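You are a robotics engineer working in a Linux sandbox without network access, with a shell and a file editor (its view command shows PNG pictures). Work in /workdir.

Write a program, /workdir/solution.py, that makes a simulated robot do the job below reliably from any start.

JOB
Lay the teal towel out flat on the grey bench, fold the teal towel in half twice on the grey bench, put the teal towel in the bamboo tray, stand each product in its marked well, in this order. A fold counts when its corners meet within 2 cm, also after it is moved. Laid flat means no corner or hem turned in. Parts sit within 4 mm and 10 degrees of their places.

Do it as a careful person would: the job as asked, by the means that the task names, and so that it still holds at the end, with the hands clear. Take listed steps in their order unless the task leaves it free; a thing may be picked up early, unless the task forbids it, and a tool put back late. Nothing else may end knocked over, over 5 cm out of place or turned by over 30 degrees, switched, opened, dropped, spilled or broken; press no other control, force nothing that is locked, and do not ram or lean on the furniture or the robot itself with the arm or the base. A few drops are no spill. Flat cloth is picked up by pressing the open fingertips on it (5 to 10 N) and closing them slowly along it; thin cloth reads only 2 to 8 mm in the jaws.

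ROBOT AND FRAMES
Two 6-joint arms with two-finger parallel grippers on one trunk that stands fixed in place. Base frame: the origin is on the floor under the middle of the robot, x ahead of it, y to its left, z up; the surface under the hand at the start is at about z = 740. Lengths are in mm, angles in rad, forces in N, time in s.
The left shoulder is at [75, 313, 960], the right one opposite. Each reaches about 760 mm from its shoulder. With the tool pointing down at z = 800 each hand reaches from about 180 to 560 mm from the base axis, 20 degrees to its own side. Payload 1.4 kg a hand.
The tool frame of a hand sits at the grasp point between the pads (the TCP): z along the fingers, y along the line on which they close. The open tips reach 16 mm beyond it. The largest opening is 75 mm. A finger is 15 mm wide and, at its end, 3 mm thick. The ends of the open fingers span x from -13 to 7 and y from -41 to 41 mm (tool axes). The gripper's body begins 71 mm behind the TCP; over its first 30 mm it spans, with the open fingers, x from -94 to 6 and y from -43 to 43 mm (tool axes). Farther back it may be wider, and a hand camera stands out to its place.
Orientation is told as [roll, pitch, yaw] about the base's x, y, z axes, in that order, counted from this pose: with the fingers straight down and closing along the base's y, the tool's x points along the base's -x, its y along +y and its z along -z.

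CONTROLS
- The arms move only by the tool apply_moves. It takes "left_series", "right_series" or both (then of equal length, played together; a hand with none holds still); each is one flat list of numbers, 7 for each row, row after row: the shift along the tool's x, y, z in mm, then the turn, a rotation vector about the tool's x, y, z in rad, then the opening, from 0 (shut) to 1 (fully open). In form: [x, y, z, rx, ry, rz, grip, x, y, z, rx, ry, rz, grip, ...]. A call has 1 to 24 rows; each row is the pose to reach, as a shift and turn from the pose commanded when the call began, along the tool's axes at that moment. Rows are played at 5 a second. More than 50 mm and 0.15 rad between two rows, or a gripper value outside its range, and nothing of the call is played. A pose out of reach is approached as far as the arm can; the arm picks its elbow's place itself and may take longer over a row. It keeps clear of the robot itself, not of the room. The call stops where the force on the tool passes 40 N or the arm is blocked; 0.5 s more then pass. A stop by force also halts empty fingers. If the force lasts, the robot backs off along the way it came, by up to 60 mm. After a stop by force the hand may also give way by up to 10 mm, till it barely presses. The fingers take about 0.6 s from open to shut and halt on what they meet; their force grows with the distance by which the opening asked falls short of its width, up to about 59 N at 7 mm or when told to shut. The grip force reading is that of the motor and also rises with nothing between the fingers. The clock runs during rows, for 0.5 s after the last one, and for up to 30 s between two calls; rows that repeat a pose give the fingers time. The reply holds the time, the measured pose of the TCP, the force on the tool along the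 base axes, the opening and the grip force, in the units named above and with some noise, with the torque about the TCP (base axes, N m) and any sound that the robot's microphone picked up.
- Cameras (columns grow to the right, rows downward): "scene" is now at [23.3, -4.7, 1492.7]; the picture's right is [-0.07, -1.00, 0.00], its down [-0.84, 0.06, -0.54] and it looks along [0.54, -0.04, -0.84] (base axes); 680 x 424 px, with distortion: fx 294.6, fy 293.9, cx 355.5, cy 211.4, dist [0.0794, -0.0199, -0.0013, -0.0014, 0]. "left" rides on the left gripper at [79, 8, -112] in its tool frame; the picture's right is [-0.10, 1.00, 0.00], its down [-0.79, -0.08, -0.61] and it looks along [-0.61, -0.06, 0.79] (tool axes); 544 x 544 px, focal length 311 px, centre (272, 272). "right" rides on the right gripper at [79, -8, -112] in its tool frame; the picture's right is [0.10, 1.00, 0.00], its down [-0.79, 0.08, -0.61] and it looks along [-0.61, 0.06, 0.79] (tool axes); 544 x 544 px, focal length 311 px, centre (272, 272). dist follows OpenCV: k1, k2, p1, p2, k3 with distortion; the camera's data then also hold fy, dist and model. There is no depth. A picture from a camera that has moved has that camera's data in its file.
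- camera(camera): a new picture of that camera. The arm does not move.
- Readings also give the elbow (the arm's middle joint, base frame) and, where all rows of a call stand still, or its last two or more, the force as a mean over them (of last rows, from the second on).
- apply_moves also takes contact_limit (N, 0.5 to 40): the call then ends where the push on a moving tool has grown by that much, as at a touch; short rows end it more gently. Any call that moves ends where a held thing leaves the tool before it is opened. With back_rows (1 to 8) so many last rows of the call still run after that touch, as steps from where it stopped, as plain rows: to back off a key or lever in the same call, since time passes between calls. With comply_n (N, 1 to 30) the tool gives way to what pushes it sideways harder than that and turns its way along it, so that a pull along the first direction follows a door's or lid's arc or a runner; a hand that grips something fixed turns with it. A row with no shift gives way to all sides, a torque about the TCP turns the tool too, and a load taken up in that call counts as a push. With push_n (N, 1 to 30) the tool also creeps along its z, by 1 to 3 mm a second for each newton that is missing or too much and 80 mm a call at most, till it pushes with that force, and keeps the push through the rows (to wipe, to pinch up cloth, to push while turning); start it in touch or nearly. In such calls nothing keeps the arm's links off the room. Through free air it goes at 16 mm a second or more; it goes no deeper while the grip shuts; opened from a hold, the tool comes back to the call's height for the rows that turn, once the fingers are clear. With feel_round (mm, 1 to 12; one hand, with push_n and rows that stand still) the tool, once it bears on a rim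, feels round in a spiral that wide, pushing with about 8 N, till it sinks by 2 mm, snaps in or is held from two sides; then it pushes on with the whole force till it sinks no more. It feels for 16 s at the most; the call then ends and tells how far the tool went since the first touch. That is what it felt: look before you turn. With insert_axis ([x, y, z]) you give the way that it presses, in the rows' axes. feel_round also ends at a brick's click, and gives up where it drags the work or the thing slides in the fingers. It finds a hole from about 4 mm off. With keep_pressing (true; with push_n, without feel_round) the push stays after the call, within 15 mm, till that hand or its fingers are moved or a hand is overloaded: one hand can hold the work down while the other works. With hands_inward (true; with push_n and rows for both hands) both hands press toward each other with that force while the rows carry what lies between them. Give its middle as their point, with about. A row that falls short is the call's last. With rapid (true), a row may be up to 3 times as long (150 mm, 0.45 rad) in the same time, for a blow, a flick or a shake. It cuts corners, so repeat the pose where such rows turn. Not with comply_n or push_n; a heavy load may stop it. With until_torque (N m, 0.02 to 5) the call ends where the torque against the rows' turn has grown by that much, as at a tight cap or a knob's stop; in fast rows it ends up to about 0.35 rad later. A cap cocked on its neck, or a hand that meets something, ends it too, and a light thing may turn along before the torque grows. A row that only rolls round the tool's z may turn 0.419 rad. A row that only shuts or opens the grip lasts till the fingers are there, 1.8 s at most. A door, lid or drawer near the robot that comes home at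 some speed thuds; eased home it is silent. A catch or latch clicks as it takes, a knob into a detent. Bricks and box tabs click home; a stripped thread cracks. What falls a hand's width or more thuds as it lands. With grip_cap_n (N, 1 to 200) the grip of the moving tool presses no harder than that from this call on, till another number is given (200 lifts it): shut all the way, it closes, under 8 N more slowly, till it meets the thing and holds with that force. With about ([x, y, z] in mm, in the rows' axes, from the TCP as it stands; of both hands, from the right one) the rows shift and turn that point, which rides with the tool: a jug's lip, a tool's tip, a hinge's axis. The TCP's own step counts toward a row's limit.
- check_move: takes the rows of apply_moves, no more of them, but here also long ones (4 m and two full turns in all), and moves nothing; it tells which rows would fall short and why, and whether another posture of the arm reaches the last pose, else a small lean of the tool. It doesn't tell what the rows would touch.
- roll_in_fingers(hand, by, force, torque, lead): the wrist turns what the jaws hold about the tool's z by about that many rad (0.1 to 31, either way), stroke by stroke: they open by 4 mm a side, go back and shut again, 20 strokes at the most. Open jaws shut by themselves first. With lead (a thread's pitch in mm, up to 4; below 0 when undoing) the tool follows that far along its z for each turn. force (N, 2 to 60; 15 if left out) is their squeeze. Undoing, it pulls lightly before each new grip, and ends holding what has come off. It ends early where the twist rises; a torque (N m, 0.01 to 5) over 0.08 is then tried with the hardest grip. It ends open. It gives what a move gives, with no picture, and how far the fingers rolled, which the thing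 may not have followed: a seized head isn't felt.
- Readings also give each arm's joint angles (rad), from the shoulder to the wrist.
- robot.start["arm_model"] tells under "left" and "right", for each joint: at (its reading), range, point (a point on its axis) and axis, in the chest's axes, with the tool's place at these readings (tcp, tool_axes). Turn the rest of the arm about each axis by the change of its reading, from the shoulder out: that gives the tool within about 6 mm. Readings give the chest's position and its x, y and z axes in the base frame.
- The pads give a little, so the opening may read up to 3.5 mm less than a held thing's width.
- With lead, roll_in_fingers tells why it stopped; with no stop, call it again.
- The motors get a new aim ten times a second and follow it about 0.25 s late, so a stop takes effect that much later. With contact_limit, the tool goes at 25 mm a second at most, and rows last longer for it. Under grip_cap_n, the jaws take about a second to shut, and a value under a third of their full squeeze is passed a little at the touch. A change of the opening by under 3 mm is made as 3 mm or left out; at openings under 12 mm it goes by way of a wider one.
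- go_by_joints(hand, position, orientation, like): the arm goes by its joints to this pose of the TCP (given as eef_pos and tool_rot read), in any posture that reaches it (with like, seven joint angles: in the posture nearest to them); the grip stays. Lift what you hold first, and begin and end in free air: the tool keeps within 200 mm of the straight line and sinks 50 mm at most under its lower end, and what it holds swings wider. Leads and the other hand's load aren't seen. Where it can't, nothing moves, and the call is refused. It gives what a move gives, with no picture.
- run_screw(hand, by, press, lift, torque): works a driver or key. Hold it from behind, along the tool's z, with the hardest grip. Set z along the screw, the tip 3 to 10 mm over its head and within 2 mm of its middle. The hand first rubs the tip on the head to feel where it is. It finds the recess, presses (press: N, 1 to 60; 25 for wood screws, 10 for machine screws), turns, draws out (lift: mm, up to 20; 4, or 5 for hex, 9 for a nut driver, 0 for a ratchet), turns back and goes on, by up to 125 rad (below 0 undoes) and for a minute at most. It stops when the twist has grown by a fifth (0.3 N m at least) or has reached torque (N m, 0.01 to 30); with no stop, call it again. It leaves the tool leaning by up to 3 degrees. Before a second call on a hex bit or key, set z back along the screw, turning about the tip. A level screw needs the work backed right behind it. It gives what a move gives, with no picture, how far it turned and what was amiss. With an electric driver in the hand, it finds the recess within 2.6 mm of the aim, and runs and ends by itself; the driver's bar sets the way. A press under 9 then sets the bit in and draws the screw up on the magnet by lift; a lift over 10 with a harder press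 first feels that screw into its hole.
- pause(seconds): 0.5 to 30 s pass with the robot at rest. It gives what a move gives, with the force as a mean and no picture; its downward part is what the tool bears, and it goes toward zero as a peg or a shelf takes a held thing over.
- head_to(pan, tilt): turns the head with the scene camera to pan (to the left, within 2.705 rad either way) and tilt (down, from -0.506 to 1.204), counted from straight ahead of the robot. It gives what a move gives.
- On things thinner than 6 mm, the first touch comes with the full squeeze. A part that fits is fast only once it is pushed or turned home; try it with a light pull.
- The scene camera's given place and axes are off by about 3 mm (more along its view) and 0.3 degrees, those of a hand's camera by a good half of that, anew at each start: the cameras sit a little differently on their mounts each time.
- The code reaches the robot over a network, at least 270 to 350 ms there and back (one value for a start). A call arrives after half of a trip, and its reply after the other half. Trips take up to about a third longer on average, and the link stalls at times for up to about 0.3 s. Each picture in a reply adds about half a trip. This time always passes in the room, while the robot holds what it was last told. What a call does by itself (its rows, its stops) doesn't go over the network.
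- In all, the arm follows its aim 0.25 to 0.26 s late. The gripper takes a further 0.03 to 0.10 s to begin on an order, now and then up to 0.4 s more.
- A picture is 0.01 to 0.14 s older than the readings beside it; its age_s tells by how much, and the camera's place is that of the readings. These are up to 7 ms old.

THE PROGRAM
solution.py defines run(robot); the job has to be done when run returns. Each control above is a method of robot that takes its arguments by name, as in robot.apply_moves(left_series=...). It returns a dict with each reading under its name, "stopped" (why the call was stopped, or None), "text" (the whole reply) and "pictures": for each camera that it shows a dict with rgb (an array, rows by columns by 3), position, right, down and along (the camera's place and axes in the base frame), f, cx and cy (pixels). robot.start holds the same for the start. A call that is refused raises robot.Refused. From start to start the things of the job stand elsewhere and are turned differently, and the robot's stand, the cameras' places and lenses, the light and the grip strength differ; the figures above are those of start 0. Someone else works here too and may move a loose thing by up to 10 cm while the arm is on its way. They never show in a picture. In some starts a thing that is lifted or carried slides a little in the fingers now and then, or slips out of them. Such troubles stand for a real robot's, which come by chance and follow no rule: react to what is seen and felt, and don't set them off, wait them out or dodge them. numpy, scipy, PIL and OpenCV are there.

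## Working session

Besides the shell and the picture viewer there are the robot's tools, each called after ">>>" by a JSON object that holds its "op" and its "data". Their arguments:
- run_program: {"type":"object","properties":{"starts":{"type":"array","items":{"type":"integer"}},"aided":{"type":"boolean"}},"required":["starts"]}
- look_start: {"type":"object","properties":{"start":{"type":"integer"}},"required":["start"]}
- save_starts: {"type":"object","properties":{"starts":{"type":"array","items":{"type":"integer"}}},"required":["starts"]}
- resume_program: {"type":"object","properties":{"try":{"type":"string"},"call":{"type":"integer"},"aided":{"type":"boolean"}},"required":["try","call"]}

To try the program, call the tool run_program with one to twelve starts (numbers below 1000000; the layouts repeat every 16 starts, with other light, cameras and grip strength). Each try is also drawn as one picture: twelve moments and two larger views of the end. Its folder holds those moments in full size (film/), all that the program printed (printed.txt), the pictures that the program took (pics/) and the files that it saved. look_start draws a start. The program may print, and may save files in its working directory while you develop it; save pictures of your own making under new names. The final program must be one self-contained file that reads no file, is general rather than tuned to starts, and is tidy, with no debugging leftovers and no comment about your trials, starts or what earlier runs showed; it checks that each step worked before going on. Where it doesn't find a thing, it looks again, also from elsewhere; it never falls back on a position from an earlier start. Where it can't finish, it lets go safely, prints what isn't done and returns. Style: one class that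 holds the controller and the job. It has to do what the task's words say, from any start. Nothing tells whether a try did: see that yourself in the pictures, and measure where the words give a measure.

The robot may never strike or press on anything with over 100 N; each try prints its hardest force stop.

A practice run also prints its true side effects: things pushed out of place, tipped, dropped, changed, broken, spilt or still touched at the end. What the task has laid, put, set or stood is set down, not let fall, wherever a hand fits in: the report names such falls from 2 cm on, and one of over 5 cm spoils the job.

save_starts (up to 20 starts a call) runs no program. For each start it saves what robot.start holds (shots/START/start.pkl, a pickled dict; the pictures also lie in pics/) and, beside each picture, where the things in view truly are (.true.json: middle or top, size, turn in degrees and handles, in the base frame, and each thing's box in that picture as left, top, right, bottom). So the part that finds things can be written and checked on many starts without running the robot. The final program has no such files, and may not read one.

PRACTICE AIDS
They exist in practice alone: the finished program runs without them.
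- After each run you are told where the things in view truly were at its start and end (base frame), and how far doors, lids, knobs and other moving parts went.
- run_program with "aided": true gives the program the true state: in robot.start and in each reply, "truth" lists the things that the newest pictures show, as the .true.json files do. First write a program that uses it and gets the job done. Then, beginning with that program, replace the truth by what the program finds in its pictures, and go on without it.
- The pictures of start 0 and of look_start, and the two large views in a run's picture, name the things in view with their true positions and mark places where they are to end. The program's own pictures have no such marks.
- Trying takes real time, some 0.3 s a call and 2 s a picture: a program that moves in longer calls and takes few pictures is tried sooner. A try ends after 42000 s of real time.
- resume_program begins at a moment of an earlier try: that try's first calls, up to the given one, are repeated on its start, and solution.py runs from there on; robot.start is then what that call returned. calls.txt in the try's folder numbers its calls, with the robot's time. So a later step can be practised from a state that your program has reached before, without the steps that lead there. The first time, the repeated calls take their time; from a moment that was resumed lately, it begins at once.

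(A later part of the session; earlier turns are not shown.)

```bash
cd /workdir && cat tmp/f1c.py; python3 tmp/f1c.py 096 104; cat tmp/tv.py; sed -n '1,/if __name/p' tmp/fl.py
```

```text
import glob,sys,re,numpy as np
def cs(x): return np.array(eval(x[x.index('[['):x.index(']]')+2]))
def vec(l,k): return np.array(re.search(k+r' \[([^\]]*)\]',l).group(1).replace(',',' ').split(),float)
for f in sorted(sum((glob.glob(f'/workdir/runs/{p}*/out.txt') for p in sys.argv[1:]),[])):
    L=open(f).readlines()
    for i,l in enumerate(L):
        if ' cam right look/take_edge/fold' in l and l.split()[-1][0] in '01' and float(l.split()[-1])>0.9:
            k=i
            while k<len(L) and 'cam scene' not in L[k]: k+=1
            if k==len(L) or any('cam right look/take_edge' in x for x in L[i+1:k]): continue
            cams=[x for x in L[i:k] if 'cam right look/fold/' in x]
            if len(cams)<3: continue
            c0=cs(l); o=np.argsort(c0[:,0]); near,far=[sorted(p,key=lambda a:c0[a,1]) for p in (o[:2],o[2:])]
            row=f[14:17]+f[23:26]+':'+L[k].split()[0]
            for h,a,b in zip('rl',near,far):
                mv=[x for x in L[max(0,i-24):k] if f' {h} tips' in x]; pin=[x for x in mv if ' pinch/take_edge' in x]; pr=[x for x in mv if 'press/pinch' in x][-1]; dr=[x for x in mv if 'drape/fold' in x]
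                t=vec(dr[-1],'tips'); e=cs(L[k])
                row+=' | %d p%3.0f,%2.0f g%.1f z%.0f '%(len(pin),(c0[b]-vec(pr,'tips'))[0],abs(c0[b]-vec(pr,'tips'))[1],float(dr[0].split()[-1]),t[2]-740)+'%-14s'%str((cs(cams[-1])[b]-t).astype(int).tolist()).replace(' ','')+'%-14s'%str((e[b]-e[a]).tolist()).replace(' ','')
            print(row)
096222:63 | 1 p 16,18 g5.0 z16 [3,-17,2]     [4,-6,12]      | 1 p 17,18 g4.3 z18 [-4,8,2]      [3,-9,5]      
096223:88 | 2 p 10,12 g3.6 z15 [-6,-7,3]     [5,-6,13]      | 2 p 24,12 g4.8 z16 [3,13,0]      [-12,-11,5]   
096224:77 | 2 p 11,13 g3.8 z15 [0,-12,1]     [2,-5,18]      | 2 p 18,18 g4.8 z17 [-1,16,-2]    [3,-11,16]    
096225:76 | 2 p 17,17 g4.8 z16 [0,-19,2]     [-2,-4,13]     | 2 p 23,19 g4.8 z20 [5,20,1]      [-12,-9,9]    
096226:220 | 1 p 18,25 g3.6 z17 [11,-28,-2]   [10,-8,14]     | 1 p 27,26 g4.6 z25 [5,24,0]      [-10,-16,16]  
096227:111 | 1 p 20,17 g3.9 z24 [5,-17,0]     [-12,-4,12]    | 2 p 26,11 g3.9 z19 [9,21,-1]     [-19,-11,13]  
096227:180 | 1 p 21,20 g3.9 z15 [2,-20,4]     [3,-7,5]       | 1 p 24,19 g3.0 z17 [-1,11,14]    [8,-10,6]     
096228:63 | 1 p 15,17 g3.8 z15 [1,-19,2]     [-1,-8,7]      | 1 p 19,22 g3.8 z18 [3,22,0]      [-10,-5,6]    
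096229:82 | 2 p 21,20 g4.5 z17 [7,-24,0]     [2,-8,14]      | 2 p 20,19 g4.9 z19 [4,16,1]      [-14,-8,10]   
096230:115 | 1 p 18,19 g3.6 z18 [-1,-17,14]   [7,-6,8]       | 1 p 27,21 g3.8 z24 [8,13,-3]     [1,-16,12]    
096231:63 | 1 p 18,17 g5.1 z16 [3,-18,1]     [6,-5,10]      | 1 p 13,25 g4.8 z24 [-15,6,1]     [18,-10,13]   
096231:271 | 1 p 19,18 g5.4 z17 [0,-16,4]     [0,-5,5]       | 1 p 17,22 g4.8 z22 [-4,7,-5]     [5,-9,11]     
096232:82 | 2 p  7,16 g3.8 z13 [-4,-17,6]    [0,-7,14]      | 2 p 22,19 g4.2 z18 [-8,26,8]     [-5,-7,5]     
096233:76 | 2 p 23,12 g3.6 z16 [8,-14,0]     [18,-7,16]     | 2 p 12,18 g4.8 z19 [-3,10,0]     [-2,-20,8]    
096233:210 | 1 p 22,18 g5.2 z20 [8,-17,-1]    [11,-8,21]     | 1 p 12,18 g4.6 z15 [-3,9,-1]     [-1,-18,13]   
104234:168 | 1 p 21,14 g4.0 z11 [4,-16,3]     [8,-5,13]      | 1 p 23,24 g3.2 z14 [3,25,1]      [24,-10,7]    
104235:64 | 1 p 10,20 g3.2 z18 [-8,-13,8]    [12,-1,8]      | 1 p 18,18 g4.5 z17 [-2,14,4]     [13,-11,21]   
104236:65 | 1 p 21,14 g0.8 z15 [186,14,-8]   [208,24,-1]    | 1 p 14,22 g4.6 z15 [6,12,-3]     [39,-22,23]   
104236:104 | 2 p 21,13 g3.4 z16 [7,-16,2]     [36,-12,22]    | 2 p 15,22 g4.6 z16 [6,11,-5]     [13,-24,19]   
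104236:170 | 2 p 20,14 g4.2 z14 [7,-12,4]     [-3,-7,8]      | 2 p 16,23 g4.9 z16 [4,18,-2]     [4,-11,8]     
104237:63 | 1 p 17,23 g3.9 z17 [4,-24,-1]    [0,-5,9]       | 1 p 26,14 g4.8 z23 [1,16,7]      [-13,-8,12]   
104237:244 | 2 p 19,19 g3.8 z17 [5,-21,-2]    [6,2,14]       | 2 p 24,16 g3.8 z22 [1,8,6]       [18,-4,3]     
104238:85 | 1 p 14,15 g5.1 z15 [-1,-15,4]    [2,-5,15]      | 1 p 18,17 g4.7 z22 [-1,12,-3]    [-1,-4,6]     
104239:83 | 1 p 12,13 g4.0 z15 [-3,-11,4]    [-4,-6,19]     | 1 p 22,17 g3.9 z15 [3,21,2]      [-7,-8,4]     
104240:76 | 2 p 11,13 g5.0 z16 [-5,-12,5]    [-5,-5,12]     | 2 p 15,19 g5.0 z18 [-3,17,2]     [-5,-5,6]     
104241:65 | 1 p 18,17 g4.0 z18 [4,-11,1]     [9,-3,14]      | 1 p 20,18 g3.6 z17 [-2,9,7]      [1,-14,6]     
104241:172 | 2 p 19,17 g4.8 z15 [2,-18,3]     [-4,-5,11]     | 2 p 21,18 g4.4 z18 [7,13,0]      [6,-9,10]     
104242:63 | 1 p 23,24 g2.7 z18 [12,-31,-2]   [55,-6,28]     | 1 p 24,19 g5.3 z19 [7,9,3]       [23,-18,43]   
104242:142 | 1 p 20,25 g4.2 z12 [13,-29,0]    [4,-9,3]       | 1 p 28,16 g3.8 z13 [9,13,0]      [0,-12,11]    
104243:98 | 1 p 16,17 g3.8 z14 [1,-19,1]     [5,-3,23]      | 2 p 23,21 g4.9 z20 [-3,26,10]    [-4,-6,3]     
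104247:63 | 1 p 18,15 g5.2 z17 [3,-15,1]     [4,-4,12]      | 1 p 12,27 g4.7 z21 [-11,9,-2]    [12,-9,4]     
"tv.py RUN:lo:hi ... views rectified on the tray"
exec(open('/workdir/tmp/fl.py').read().split("if __name")[0])
ims=[]
for run in sys.argv[1:]:
  for j,v in scenes(run,os.environ.get('P',''),os.environ.get('C','scene,right').split(',')):
    T=j.things['tray']*[1,1,0]+[0,0,squared(j.things['tray'][2])]
    if v['c'] is None or abs(relative(T,v['c'])[:,:2]).max()>150: continue
    g=placed(T,ground(-140,140,-140,140,760,float(os.environ.get('S',0.9))).transpose(1,0,2)[::-1,::-1]); im=np.ascontiguousarray((sample(v['rgb'],project(v,g))[...,::-1]*250).clip(0,255).astype('u1'))
    cv2.putText(im,'%s:%d'%(v['run'],v['n']),(2,12),0,0.45,(0,0,255),1,cv2.LINE_AA); ims.append(im)
sheet(ims,int(os.environ.get('W',6)))
"fl.py WHERE RUN[:lo:hi]... top views of scene pictures"
exec(open('/workdir/dev/off.py').read())
def scenes(run,pat,cams=('scene',)):
    lo,hi=0,9999
    if ':' in run: run,lo,hi=(run.split(':')+[9999])[:3]; lo,hi=int(lo),int(hi)
    d=glob.glob(f'/workdir/runs/{run.replace("_","_*")}')[0]
    st,log=pickle.load(open(d+'/log.pkl','rb')); f=Fake(st if 'left_eef_pos' in st else next(q[2] for q in log if 'left_eef_pos' in q[2])); j=Job(f)
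    for n,k,r,state,where,i in log:
        if 'left_eef_pos' in r: j.reading=r
        if n=='camera' and k['camera'] in cams and any(p in '/'.join(where) for p in pat.split(',')) and lo<=i<=hi:
            j.errors,j.mounts,j.things,_=pickle.loads(state); f.nxt=r; v=j.look(k['camera']); v['n']=i; v['run']=d[-3:]; v['where']=where
            v['c']=next((np.array(t['own_corners']) for t in r.get('truth',[]) if t['name']=='teal towel'),None)
            yield j,v
def topview(v,step=2.2,y0=-60):
    g=ground(150,640,y0-245,y0+245,744,step).transpose(1,0,2)[::-1,::-1]
    im=np.ascontiguousarray((sample(v['rgb'],project(v,g))[...,::-1]*230).clip(0,255).astype('u1'))
    if v['c'] is not None:
        for k,c in enumerate(locate(v,project(v,v['c']),744)): cv2.circle(im,(int((g[0,0,1]-c[1])/step),int((g[0,0,0]-c[0])/step)),2,[(0,0,255),(0,255,255)][k%2],-1)
    cv2.putText(im,f"{v['run']}:{v['n']} {v.get('txt','')}",(2,11),0,0.4,(0,0,0),1,cv2.LINE_AA)
    return im
if __name__=='__main__':
```

```bash
cd /workdir; ls; wc -l src/*; cat dev/final.py; cat dev/build.py
```

```text
dev
pics
runs
shots
solution.py
src
src_bak_0155
src_bak_060
src_bak_061
src_bak_103
src_bak_63
src_bak_64
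src_bak_67
src_bak_69
src_bak_71
src_bak_76
src_bak_77
src_bak_83
src_bak_84
src_bak_85
src_bak_90
src_bak_95
start0
tmp
   336 src/a_head.py
   169 src/b_arm.py
   288 src/c_see.py
   108 src/d_towel.py
   142 src/d_wares.py
   495 src/e_cloth.py
    65 src/f_wares.py
   225 src/g_place.py
   154 src/h_job.py
  1982 total
"final.py [OUT] -> the program without the debugging calls"
import glob,re,sys
src=''.join(open(f).read() for f in sorted(glob.glob('/workdir/src/*.py')))
src=''.join(l for l in src.splitlines(True) if not re.search(r'self\.robot\.(p|note|found|done|tw|gap|again|held|hung|top)\(',l))
src=src.rstrip('\n')+'\n\n\ndef run(robot):\n    Job(robot).run()\n'
compile(src,'s','exec'); open(sys.argv[1] if len(sys.argv)>1 else '/workdir/solution.py','w').write(src)
print(len(src.splitlines()),'lines; long:',[i+1 for i,l in enumerate(src.splitlines()) if len(l)>120])
"build.py EXPERIMENT [RUNPREFIX MARK] -> solution.py"
import sys,glob,pickle
src=''.join(open(f).read() for f in sorted(glob.glob('/workdir/src/*.py')))
if len(sys.argv)>1:
    S=[]
    for pre,mark in zip(sys.argv[2::2],sys.argv[3::2]):
        for d in sorted(glob.glob(f'/workdir/runs/{pre}*')):
            try: st=pickle.load(open(d+'/states.pkl','rb')).get(mark)
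            except Exception: continue
            if st:
                calls={int(l.split()[0]):l for l in open(d+'/calls.txt') if l[0].isdigit()}; n=st[0]
                while 'camera' in calls.get(n,''): n-=1
                S.append((n,st[1],d.split('/')[-1])); print(d.split('/')[-1],n,end='; ')
    src+=f'\nSTATES={S!r}\n'+open('/workdir/dev/dbg.py').read()+open('/workdir/dev/hooks.py').read()+open(f'/workdir/dev/{sys.argv[1]}.py').read()
compile(src,'s','exec'); open('/workdir/solution.py','w').write(src)
```

```bash
cd /workdir; cat src/a_head.py src/b_arm.py
```

```text
"""Lay the towel flat, fold it twice, put it in the tray and stand the products in the caddy.

Lengths are in mm and angles in degrees, unless a name or comment says otherwise. A pose is a pair
(position, rotation matrix) in the base frame. The job thinks in true poses: the arms' joint offsets
are measured with the cameras first, and every command and reading is corrected for them.
"""
from contextlib import suppress
from functools import cache
from itertools import permutations, product

import cv2
import numpy as np
from scipy.ndimage import gaussian_filter1d, minimum_filter1d
from scipy.spatial.transform import Rotation

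HANDS = ("left", "right")
SIDE = {"left": 1, "right": -1}
UP = np.array([0.0, 0.0, 1.0])
TOOL_DOWN = np.diag([-1.0, 1.0, -1.0])
TIP = 16.0          # the fingertips reach this far beyond the TCP
OPEN = 75.0
BENCH = 740.0
CLOTH = 745.0       # the top of one layer of towel
SAFE = 912.0        # from this height a hand and what it holds pass over the tallest product
DECK = (155, 865)   # the robot's own deck ends at this x and this z
NEAREST = 243.0     # the least x at which the fingers can pinch
TOWEL = 315.0
TRAY_FLOOR = 745.0
CADDY_TOP = 760.0
WELL_FLOOR = 747.0
WOOD = np.array([0.80, 0.56, 0.31])  # colours are relative to the bench's grey

# Balls (x, y, z, radius) in the tool frame that cover the camera, the wrist and the gripper's body.
BALLS = np.array([[92, 0, -115, 20], [-44, 0, -166, 42], [-44, 0, -110, 42],
                  [-5, 28, -80, 18], [-5, -28, -80, 18], [-85, 28, -80, 18], [-85, -28, -80, 18]])

# By the number of layers: where a corner is pinched (along and across), the opening, the fingers' roll, how much
# that grows as they close, their least tilt, and the least gap that shows all the layers to be in the jaws.
PINCHES = {1: (19, 16, 42, 5, 0, -30, 0), 2: (17, 21, 56, 10, 20, 35, 4.2), 4: (12, 76, 60, 14, 20, 0, 5.3)}
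# By the number of layers and the hand: how far short of the near corner the hand lets go, how far inwards, and how
# far the arm is to yield as it presses the flap down. The first fold is laid a little askew, as the outer layer
# loses that much on its longer way round the second.
FOLDS = {1: {"right": (32, -9, -5), "left": (47, 5, -5)}, 2: {"right": (31, 1, 4), "left": (30, -15, 8)}}
NEAT = 18.5         # corners that look no farther apart than this meet within 2 cm
ATTEMPTS = 14
PATIENCE = 5000     # s; after this time a towel that is folded less neatly goes into the tray as it is

SPINS = range(-180, 180, 20)  # the grasps that are considered for a product
TILTS = (0, 10, 20, 30, 35, 40, 45, 50, 55, 60)
ANY_TILTS = range(-130, 131, 10)
TIGHT = -10         # the least clearance of a grasp that is tried
NUDGES = ((0, 0), (-1.2, 0), (1.5, 0), (0, 0), (-3, 0), (3, 0), (0, 1.5), (0, -1.5))  # ahead and aside, try by try
GRIP = 30           # N
# The hand camera's views of things near the left arm and far from it: distance, yaw, tilt and roll.
NEAR_VIEWS = [(260, 70, 20, 0), (260, 0, 20, 0), (260, -70, 20, 0)]
FAR_VIEWS = [(280, -60, 20, 30), (340, 0, 35, 0), (280, 60, 20, -30)]

# Each product's radius and height, the radius of its cap and the cap's colour.
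SHAPES = {
    "cleanser": (16, 88, 11.2, (1.15, 1.10, 1.05)),
    "toner": (14, 80, 9.8, (1.15, 0.60, 0.80)),
    "serum": (12, 66, 8.4, (1.00, 0.48, 0.16)),
    "mask": (21, 42, 20.7, (0.42, 0.90, 0.58)),
    "cream": (18, 40, 17.7, (0.60, 0.38, 0.80)),
    "eye gel": (9.5, 56, 6.6, (0.33, 0.53, 0.85)),
}

# Each product's well in the caddy's frame (x, y, radius) and the colour of the well's label.
WELLS = {
    "cleanser": (-64, 38.3, 17.2, (1.12, 1.06, 1.00)),
    "toner": (0, 38.3, 15.2, (0.95, 0.42, 0.52)),
    "serum": (64, 38.3, 13.2, (0.95, 0.40, 0.12)),
    "mask": (-64, -23.9, 22.2, (0.35, 0.75, 0.45)),
    "cream": (0, -23.9, 19.2, (0.60, 0.37, 0.72)),
    "eye gel": (64, -23.9, 10.7, (0.30, 0.45, 0.75)),
}


# ------------------------------------------------------------------ geometry

def heading(angle):
    return np.array([np.cos(np.radians(angle)), np.sin(np.radians(angle)), 0.0])


def bearing(v):
    return np.degrees(np.arctan2(v[1], v[0]))


def unit(v):
    return v / np.maximum(np.linalg.norm(v, axis=-1, keepdims=True), 1e-9)


def at_height(p, z):
    return np.array([p[0], p[1], z], float)


def turn(vector):
    return Rotation.from_rotvec(vector).as_matrix()


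def rotvec(R):
    return Rotation.from_matrix(R).as_rotvec()


def halfway(R, S):
    return turn(rotvec(S @ R.T) / 2) @ R


def swing(a, b):
    """The least rotation that takes the direction a to b."""
    return turn(unit(np.cross(a, b)) * np.arccos(np.clip(unit(a) @ unit(b), -1, 1)))


def wrapped(angle):
    return (angle + 180) % 360 - 180


def squared(angle):
    """The angle from the nearest of the base's axes."""
    return (angle + 45) % 90 - 45


def overall(clearances):
    """The least clearance along the last axis; where several are tight, their shortfalls add up."""
    return np.maximum(clearances.min(-1), 4) - (4 - clearances).clip(0).sum(-1)


def facing(yaw=0.0, tilt=0.0, roll=0.0):
    """A tool orientation. With a positive tilt the fingers point towards yaw, away from the camera."""
    return Rotation.from_euler("ZYX", [yaw, -tilt, roll], degrees=True).as_matrix() @ TOOL_DOWN


def leaning(R, towards, angle):
    """R with the fingers swung by angle towards a bearing."""
    return turn(np.radians(angle) * heading(towards - 90)) @ R


def by_tips(p, R):
    """The pose that puts the middle of the fingertips at p."""
    return np.asarray(p, float) - TIP * R[:, 2], R


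def in_base(tool, held):
    """A product's pose in the base frame, from the tool's pose and its own in the tool's frame."""
    p, R = tool
    return np.r_[p + R @ held[:3], R @ held[3:]]


def in_tool(tool, pose):
    p, R = tool
    return np.r_[(pose[:3] - p) @ R, pose[3:] @ R]


def arm_base(hand):
    return np.array([60.0, 300.0 * SIDE[hand], 960.0])


def arm_joints(hand, p, R):
    """A point on each joint's axis, the axes, the share of each of the arm's ten errors (six offsets and
    four gains) in each joint's angle, and the angle that is left to the nearest joint limit."""
    base = arm_base(hand)
    wrist = p - 166.5 * R[:, 2] - 44.3 * R[:, 0]
    out = heading(bearing(wrist - base))
    across = np.cross(UP, out)
    pitch = np.arctan2(R[:, 2] @ out, R[2, 2]) % (2 * np.pi)
    link = out * np.sin(pitch) + UP * np.cos(pitch)
    shoulder, knuckle = base + 20 * out, wrist - 73.8 * link
    span = knuckle - shoulder
    bend = np.arccos(np.clip((span @ span - 264 ** 2 - 252.2 ** 2) / (2 * 264 * 252.2), -1, 1))
    lift = np.arctan2(span @ out, span[2]) - np.arctan2(252.2 * np.sin(bend), 264 + 252.2 * np.cos(bend))
    elbow = shoulder + 264 * (out * np.sin(lift) + UP * np.cos(lift))
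    normal = np.cross(across, link)
    roll = np.arctan2(R[:, 0] @ np.cross(R[:, 2], normal), R[:, 0] @ normal)
    spare = min(1.536 - abs(pitch - lift - bend - 0.24), 2.06 - abs(roll), 2.8 - bend,
                (510 - np.linalg.norm(span)) / 150)
    gains = np.eye(6, 4) * [np.arctan2(out[1], out[0]), lift - 0.6, bend - 1.5, pitch - lift - bend - 0.8]
    return (np.array([base, shoulder, elbow, knuckle, wrist, wrist]),
            np.array([UP, across, across, across, -normal, R[:, 2]]), np.c_[np.eye(6), gains], np.degrees(spare))


def wrist_balls(hand, p, R):
    """Balls (x, y, z, radius) that cover the hand, the wrist with its motors, and the forearm."""
    pivots, axes, _, _ = arm_joints(hand, p, R)
    forearm = [[*(pivots[3] + share * (pivots[2] - pivots[3])), 40] for share in (0.3, 0.55, 0.8)]
    return np.r_[np.c_[BALLS[:, :3] @ R.T + p, BALLS[:, 3]], [[*(pivots[4] + 72 * axes[4]), 40], [*pivots[3], 45]], forearm]


def hand_balls(opening):
    """Balls (x, y, z, radius) in the tool frame that cover the hand closely; the fingers' ends come first."""
    fingers = [(x, side * (opening / 2 + y), z, 2) for z, thick, back in
               ((15, 2, -7), (0, 6, -22), (-16, 11, -40), (-32, 17, -59), (-50, 25, -80), (-70, 25, -80))
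               for side in (-1, 1) for x in (5, back / 2, back) for y in (1, thick)]
    body = [(x, y, z, 12) for x in (-6, -44, -82) for y in (-31, -10, 10, 31) for z in (-83, -105)]
    return np.r_[fingers, body, [(x, 0, -108, 12) for x in (15, 35, 55)], BALLS[:3]]


def project(view, points):
    """Pixels of points; points behind the camera land far outside the picture."""
    x, y, z = np.moveaxis((np.asarray(points, float) - view["eye"]) @ view["axes"], -1, 0)
    x, y = (np.where(z > 10, v / np.maximum(z, 10), 9).clip(-2, 2) for v in (x, y))
    k1, k2, p1, p2 = view["dist"][:4]
    r = x * x + y * y
    s = 1 + k1 * r + k2 * r * np.minimum(r, 2.5)
    return np.stack([x * s + 2 * p1 * x * y + p2 * (r + 2 * x * x),
                     y * s + 2 * p2 * x * y + p1 * (r + 2 * y * y)], -1) * view["focal"] + view["centre"]


def locate(view, pixels, z):
    """The points at height z that show at these pixels."""
    aim = (np.asarray(pixels, float) - view["centre"]) / view["focal"]
    ray = aim.copy()
    for _ in range(8):
        points = view["eye"] + 100 * np.concatenate([ray, np.ones_like(ray[..., :1])], -1) @ view["axes"].T
        ray += aim - (project(view, points) - view["centre"]) / view["focal"]
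    rays = points - view["eye"]
    return view["eye"] + rays * ((z - view["eye"][2]) / np.minimum(rays[..., 2], -1e-6))[..., None]


def sample(image, pixels, outside=0):
    """Image values at an array of pixels with two leading dimensions."""
    return cv2.remap(image, pixels.astype("f4"), None, cv2.INTER_LINEAR, borderValue=(outside,) * 3)


def relative(pose, points):
    """Points of the base frame in a thing's own frame."""
    return placed((0, 0, -pose[2]), points - at_height(pose, 0))


def ground(x0, x1, y0, y1, z, step):
    """A level grid of points: its columns run along x and its rows along y."""
    x, y = np.meshgrid(np.arange(x0, x1, step), np.arange(y0, y1, step))
    return np.dstack([x, y, np.full(x.shape, z)]).astype(float)


def corner_axes(quad, index):
    """Square axes that point out of a quadrangle at a corner, along the side that leads there and the next one."""
    diagonal = bearing(unit(quad[index] - quad[[index - 1, index - 3]]).sum(0))
    return np.array([heading(diagonal + 45), heading(diagonal - 45), UP])


def placed(pose, points):
    """Points of a thing's own frame in the base frame; its pose is (x, y, yaw)."""
    return np.asarray(points, float) @ turn(np.radians(pose[2]) * UP).T + at_height(pose, 0)


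# ------------------------------------------------------------------ edge models
# An edge model is a list of (candidates, normal, contrast, coarse). Of the candidate points the one that lies
# outermost in a picture makes the edge; contrast weighs the colour step that is met going along the normal.

def box_edges(half, profile, contrast, spacing, margin, coarse=True, centre=(0, 0), sides=(0, 90, 180, 270)):
    edges = []
    for angle in sides:
        normal, along = heading(angle), heading(angle + 90)
        reach, length = abs(normal[:2] @ half), abs(along[:2] @ half) - margin
        for t in np.linspace(-length, length, max(3, int(2 * length / spacing))):
            points = [at_height(centre, z) + (reach + out) * normal + t * along for out, z in profile]
            edges.append(((points * 3)[:3], normal, contrast, coarse))
    return edges


def caddy_edges():
    edges = box_edges((100, 65), [(0, BENCH), (0, CADDY_TOP)], (-0.6, 0, 1), 8, 6)
    for x, y, radius, colour in WELLS.values():
        for normal in map(heading, range(0, 360, 12)):
            edges.append(([(x, y, CADDY_TOP) + radius * normal] * 3, normal, (1, 0.7, 0.3), False))
        edges += box_edges((25.2, 5.8), [(0, CADDY_TOP)], unit(WOOD - colour), 6, 3, False, (x, label_row(y)))
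    return edges


def label_row(well_y):
    return 13.8 if well_y > 0 else -54.9


def product_model(name):
    """A product as seen from the side, with x across, y towards the camera and z along its axis from its middle:
    points on its edges, the edges' directions, the end face that each needs in view, and points in its cap."""
    radius, height, cap, _ = SHAPES[name]
    top = height / 2
    edges = [((side * (radius if z < top - 21 else cap), 0, z), UP, 0)
             for side in (-1, 1) for z in np.r_[np.linspace(5 - top, top - 24, 5), top - 13, top - 5]]
    for angle in range(15, 360, 30):
        edges.append((cap * heading(angle) + top * UP, heading(angle + 90), angle > 180))
    for angle in range(30, 360, 60):
        edges.append(((radius - 0.7) * heading(angle) - top * UP, heading(angle + 90), -(angle > 180)))
    inside = [(x * cap, y * cap, top + z) for x, y, z in ((0, 0.3, -2), (-0.6, 0, -4), (0.6, 0, -4), (0, 1, -8))]
    return *(np.array(column, float) for column in zip(*edges)), np.array(inside)


def product_outline(name, pose, eye):
    """Points on a product's exact outline as seen from the eye, the outline's normals there, and each point's
    part: 0 for the sides, 1 for the foot and 2 for the cap's end."""
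    radius, height, cap, _ = SHAPES[name]
    axis = unit(pose[3:])
    across = unit(np.cross(eye - pose[:3], axis))
    towards = np.cross(axis, across)
    z = np.r_[3:height - 24:2, height - 11:height - 1:2][:, None]
    r = np.where(z < height - 24, radius, cap)
    sine = (r / ((eye - pose[:3]) @ towards)).clip(0, 1)
    normals = [sine * towards + side * np.sqrt(1 - sine ** 2) * across for side in (-1, 1)]
    points = [pose[:3] + (z - height / 2) * axis + r * normal for normal in normals]
    angles = np.radians(np.arange(4, 360, 8))[:, None]
    out = np.cos(angles) * across + np.sin(angles) * towards
    for end, r, rounding in ((-axis, radius, 2.0), (axis, cap, 0.8)):
        rim = pose[:3] + (height / 2 - rounding) * end + (r - rounding) * out
        outermost = ((eye - rim) * out).sum(1) * ((eye - rim) @ end) < 0
        normal = unit(np.cross(np.cross(axis, out), eye - rim))
        normal *= np.sign((normal * (out + end)).sum(1, keepdims=True))
        points.append((rim + rounding * normal)[outermost])
        normals.append(normal[outermost])
    return np.concatenate(points), np.concatenate(normals), np.repeat([0, 0, 1, 2], list(map(len, points)))


def underside(name, poses):
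    """The height of a product's lowest point."""
    x, y, z = unit(poses[..., 3:]).T
    return poses[..., 2] - SHAPES[name][1] / 2 * abs(z) - SHAPES[name][0] * np.hypot(x, y)


def righted(pose):
    """A product's pose, made upright if it nearly is."""
    return np.r_[pose[:3], UP] if pose[5] > 0.99 else pose


def chroma(rgb):
    log = np.log(np.asarray(rgb, "f4") + 0.06)
    return log - log.mean(-1, keepdims=True)


EDGES = {name: [np.array(column) for column in zip(*edges)] for name, edges in {
    "bench": box_edges((425, 596), [(0, BENCH)], (-0.3, -0.3, -0.3), 12, 15),
    "tray": box_edges((120, 120), [(0, BENCH), (0, BENCH + 20), (-2, BENCH + 22)], (-0.6, 0, 1), 8, 16),
    "caddy": caddy_edges(),
}.items()}
FURNITURE = list(EDGES)
SMOOTHING = {hand: leaning(leaning(facing(-60 * side), -90 * side, 10), 0, -8) for hand, side in SIDE.items()}


class Unfinished(Exception):
    """A step of the job can't be completed."""


class Job:
    """The controller of the two arms and the job that it does."""

    def __init__(self, robot):
        self.robot = robot
        self.reading = robot.start
        self.errors = {hand: np.zeros(10) for hand in HANDS}  # of the joints' readings, see arm_joints
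        self.mounts = {camera: np.zeros(6) for camera in HANDS + ("scene",)}
        self.sent = {hand: self.read_pose(hand) for hand in HANDS}  # the commanded poses, in the readings' terms
        self.opening = {hand: OPEN for hand in HANDS}
        self.things = {}    # name: (x, y, yaw)
        self.products = {}  # name: middle and axis, as last seen
        self.stood = set()  # the products that are in their wells
        self.head = robot.start["head pan, tilt"]
        self.taken_at = None  # where the left hand can set down the product that it holds
        self.trails = 0     # how often the towel has been trailed over the bench
        self.hung_far = False  # whether the hem by which the towel last hung lies on the far side
        self.lane = 0.0     # y of the middle of the free strip of bench in front of the robot

    # -------------------------------------------------------------- poses

    def read_pose(self, hand):
        angles = self.reading[hand + "_tool_rot"]
        return np.array(self.reading[hand + "_eef_pos"]), Rotation.from_euler("xyz", angles).as_matrix() @ TOOL_DOWN

    def true_pose(self, hand, p, R):
        """Where the tool truly is when it reads as (p, R)."""
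        pivots, axes, shares, _ = arm_joints(hand, p, R)
        for pivot, twist in zip(pivots[::-1], turn(axes * (shares @ self.errors[hand])[:, None])[::-1]):
            p, R = pivot + twist @ (p - pivot), twist @ R
        return p, R

    def as_read(self, hand, p, R):
        """How the tool reads when it truly is at (p, R)."""
        read_p, read_R = p, R
        for _ in range(4):
            true_p, true_R = self.true_pose(hand, read_p, read_R)
            read_p, read_R = read_p + p - true_p, turn(rotvec(R @ true_R.T @ read_R))
        return read_p, read_R

    def pose(self, hand):
        return self.true_pose(hand, *self.read_pose(hand))

    def aim(self, hand, shift=(0, 0, 0)):
        """The commanded pose, shifted."""
        p, R = self.true_pose(hand, *self.sent[hand])
        return p + shift, R

    def tips(self, hand):
        p, R = self.pose(hand)
        return p + TIP * R[:, 2]

    def gap(self, hand):
        return self.reading[hand + "_finger_gap"]

    def room(self, hand, p, R):
        """How well a pose keeps clear of the joint limits, the robot's deck and the bench; below zero it doesn't."""
        balls, radii = BALLS[:, :3] @ R.T + p, BALLS[:, 3]
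        deck = np.maximum(balls[:, 0] - DECK[0], balls[:, 2] - DECK[1]) - radii
        return min(arm_joints(hand, *self.as_read(hand, p, R))[3], deck.min() / 2, (balls[:, 2] - radii - BENCH).min())

    def apart(self, poses):
        """How far the wrists keep from each other with the hands at these poses, or else where they are."""
        a, b = (wrist_balls(hand, *self.as_read(hand, *poses.get(hand, self.aim(hand)))) for hand in HANDS)
        return (np.linalg.norm(a[:, None, :3] - b[:, :3], axis=2) - a[:, 3:] - b[:, 3]).min()

    def eased(self, hand, tips, R):
        """The pose with the fingertips at tips and, of the orientations near R that have room, the nearest."""
        out = bearing(np.asarray(tips) - arm_base(hand))
        best = (-np.inf, None)
        for twist, lean in sorted(product((0, 6, -6, 12, -12, 20, -20), (0, 7, -7, 14, -14, 21, 28, 36, 45)),
                                  key=np.linalg.norm):
            pose = by_tips(tips, leaning(turn(np.radians(twist) * UP) @ R, out, lean))
            room = self.room(hand, *pose)
            if room > 3:
                return pose
            best = max(best, (room, pose), key=lambda option: option[0])
        return best[1]

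    def station(self, spots):
        """Poses for the hands' (fingertips, orientation): eased, and leaning inwards if the wrists would meet."""
        for lean in range(0, 36, 5):
            middle = np.mean([tips for tips, _ in spots.values()], 0)
            poses = {hand: self.eased(hand, tips, leaning(R, bearing(middle - tips), lean))
                     for hand, (tips, R) in spots.items()}
            if len(poses) == 1 or self.apart(poses) > 35:
                break
        return poses

    # -------------------------------------------------------------- moving

    def play(self, rows, **options):
        """Play each hand's rows of (position, rotation, opening in mm). Tells whether they all ran."""
        for first in range(0, len(next(iter(rows.values()))), 24):
            series = {}
            for hand, own in rows.items():
                origin, frame = self.sent[hand]
                numbers = series[hand + "_series"] = []
                for p, R, self.opening[hand] in own[first:first + 24]:
                    p, R = self.sent[hand] = self.as_read(hand, p, R)
                    numbers += np.r_[(p - origin) @ frame, rotvec(frame.T @ R), self.opening[hand] / OPEN].tolist()
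            self.reading = self.robot.apply_moves(**series, **options)
            ran = not self.reading["stopped"] and "out of reach" not in self.reading["text"]
            if not ran or "push_n" in options:
                self.sent.update({hand: self.read_pose(hand) for hand in rows})
            if not ran:
                return False
        return True

    def move(self, paths, step=40, opening=None, rest=1, **options):
        """Move the hands together, each through its list of poses, in rows of at most step mm."""
        rows = {hand: [self.aim(hand)] for hand in paths}
        for poses in zip(*paths.values()):
            legs = {hand: (*rows[hand][-1], p - rows[hand][-1][0], rotvec(R @ rows[hand][-1][1].T))
                    for hand, (p, R) in zip(paths, poses)}
            count = 1 + int(max(max(np.linalg.norm(shift) / step, np.linalg.norm(twist) / 0.13)
                                for _, _, shift, twist in legs.values()))
            for hand, (p, R, shift, twist) in legs.items():
                rows[hand] += [(p + shift * i / count, turn(twist * i / count) @ R) for i in range(1, count + 1)]
        return self.play({hand: [(*pose, self.opening[hand] if opening is None else opening)
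                                 for pose in own[1:] + own[-1:] * rest] for hand, own in rows.items()}, **options)

    def shift(self, hands, by, **options):
        return self.move({hand: [self.aim(hand, by)] for hand in hands}, **options)

    def carry(self, stations, **options):
        """Move through stations, each the (fingertips, orientation) of every hand that moves."""
        poses = [self.station(spots) for spots in stations]
        return self.move({hand: [pose[hand] for pose in poses] for hand in poses[0]}, **options)

    def travel(self, poses, **options):
        """Take the hands to these poses by a way that passes over everything on the bench. Where the arms are
        stopped, they back away from the robot and from each other and try again."""
        for _ in range(3):
            stations = [{} for _ in range(6)]
            for hand, (p, R) in poses.items():
                start, start_R = self.aim(hand)
                start, end = start + TIP * start_R[:, 2], p + TIP * R[:, 2]
                middle_R = halfway(start_R, R)
                if np.linalg.norm(rotvec(R @ start_R.T)) > 2:  # the short way round may pass the wrist's stop
                    middle_R = facing(bearing((start + end) / 2 - arm_base(hand)), 20)
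                turns = start_R, halfway(start_R, middle_R), middle_R, halfway(middle_R, R), R
                for station, tips, own_R in zip(stations, np.linspace(start, end, 5), turns):
                    station[hand] = at_height(tips, max(tips[2], SAFE - TIP)), own_R
                stations[-1][hand] = end, R
            self.carry(stations, **options)
            off = max(np.linalg.norm(self.tips(hand) - tips) for hand, (tips, _) in stations[-1].items())
            if 12 < off < 35:
                self.sent.update({hand: self.read_pose(hand) for hand in poses})
                self.carry(stations[-1:], **options)
            if off < 35:
                return True
            for hand in poses:
                ahead = np.clip(310 - self.pose(hand)[0][0], -20, 35)
                self.shift([hand], (ahead, 35 * SIDE[hand], 20), step=15)
        return False

    def park(self, hands=HANDS):
        """Move the hands out of the scene camera's view of the bench."""
        places = {hand: np.array([260, 470 * SIDE[hand], 960]) for hand in hands}
        poses = {hand: (p, facing()) for hand, p in places.items() if np.linalg.norm(self.pose(hand)[0] - p) > 20}
        if poses:
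            self.travel(poses, step=46)
```

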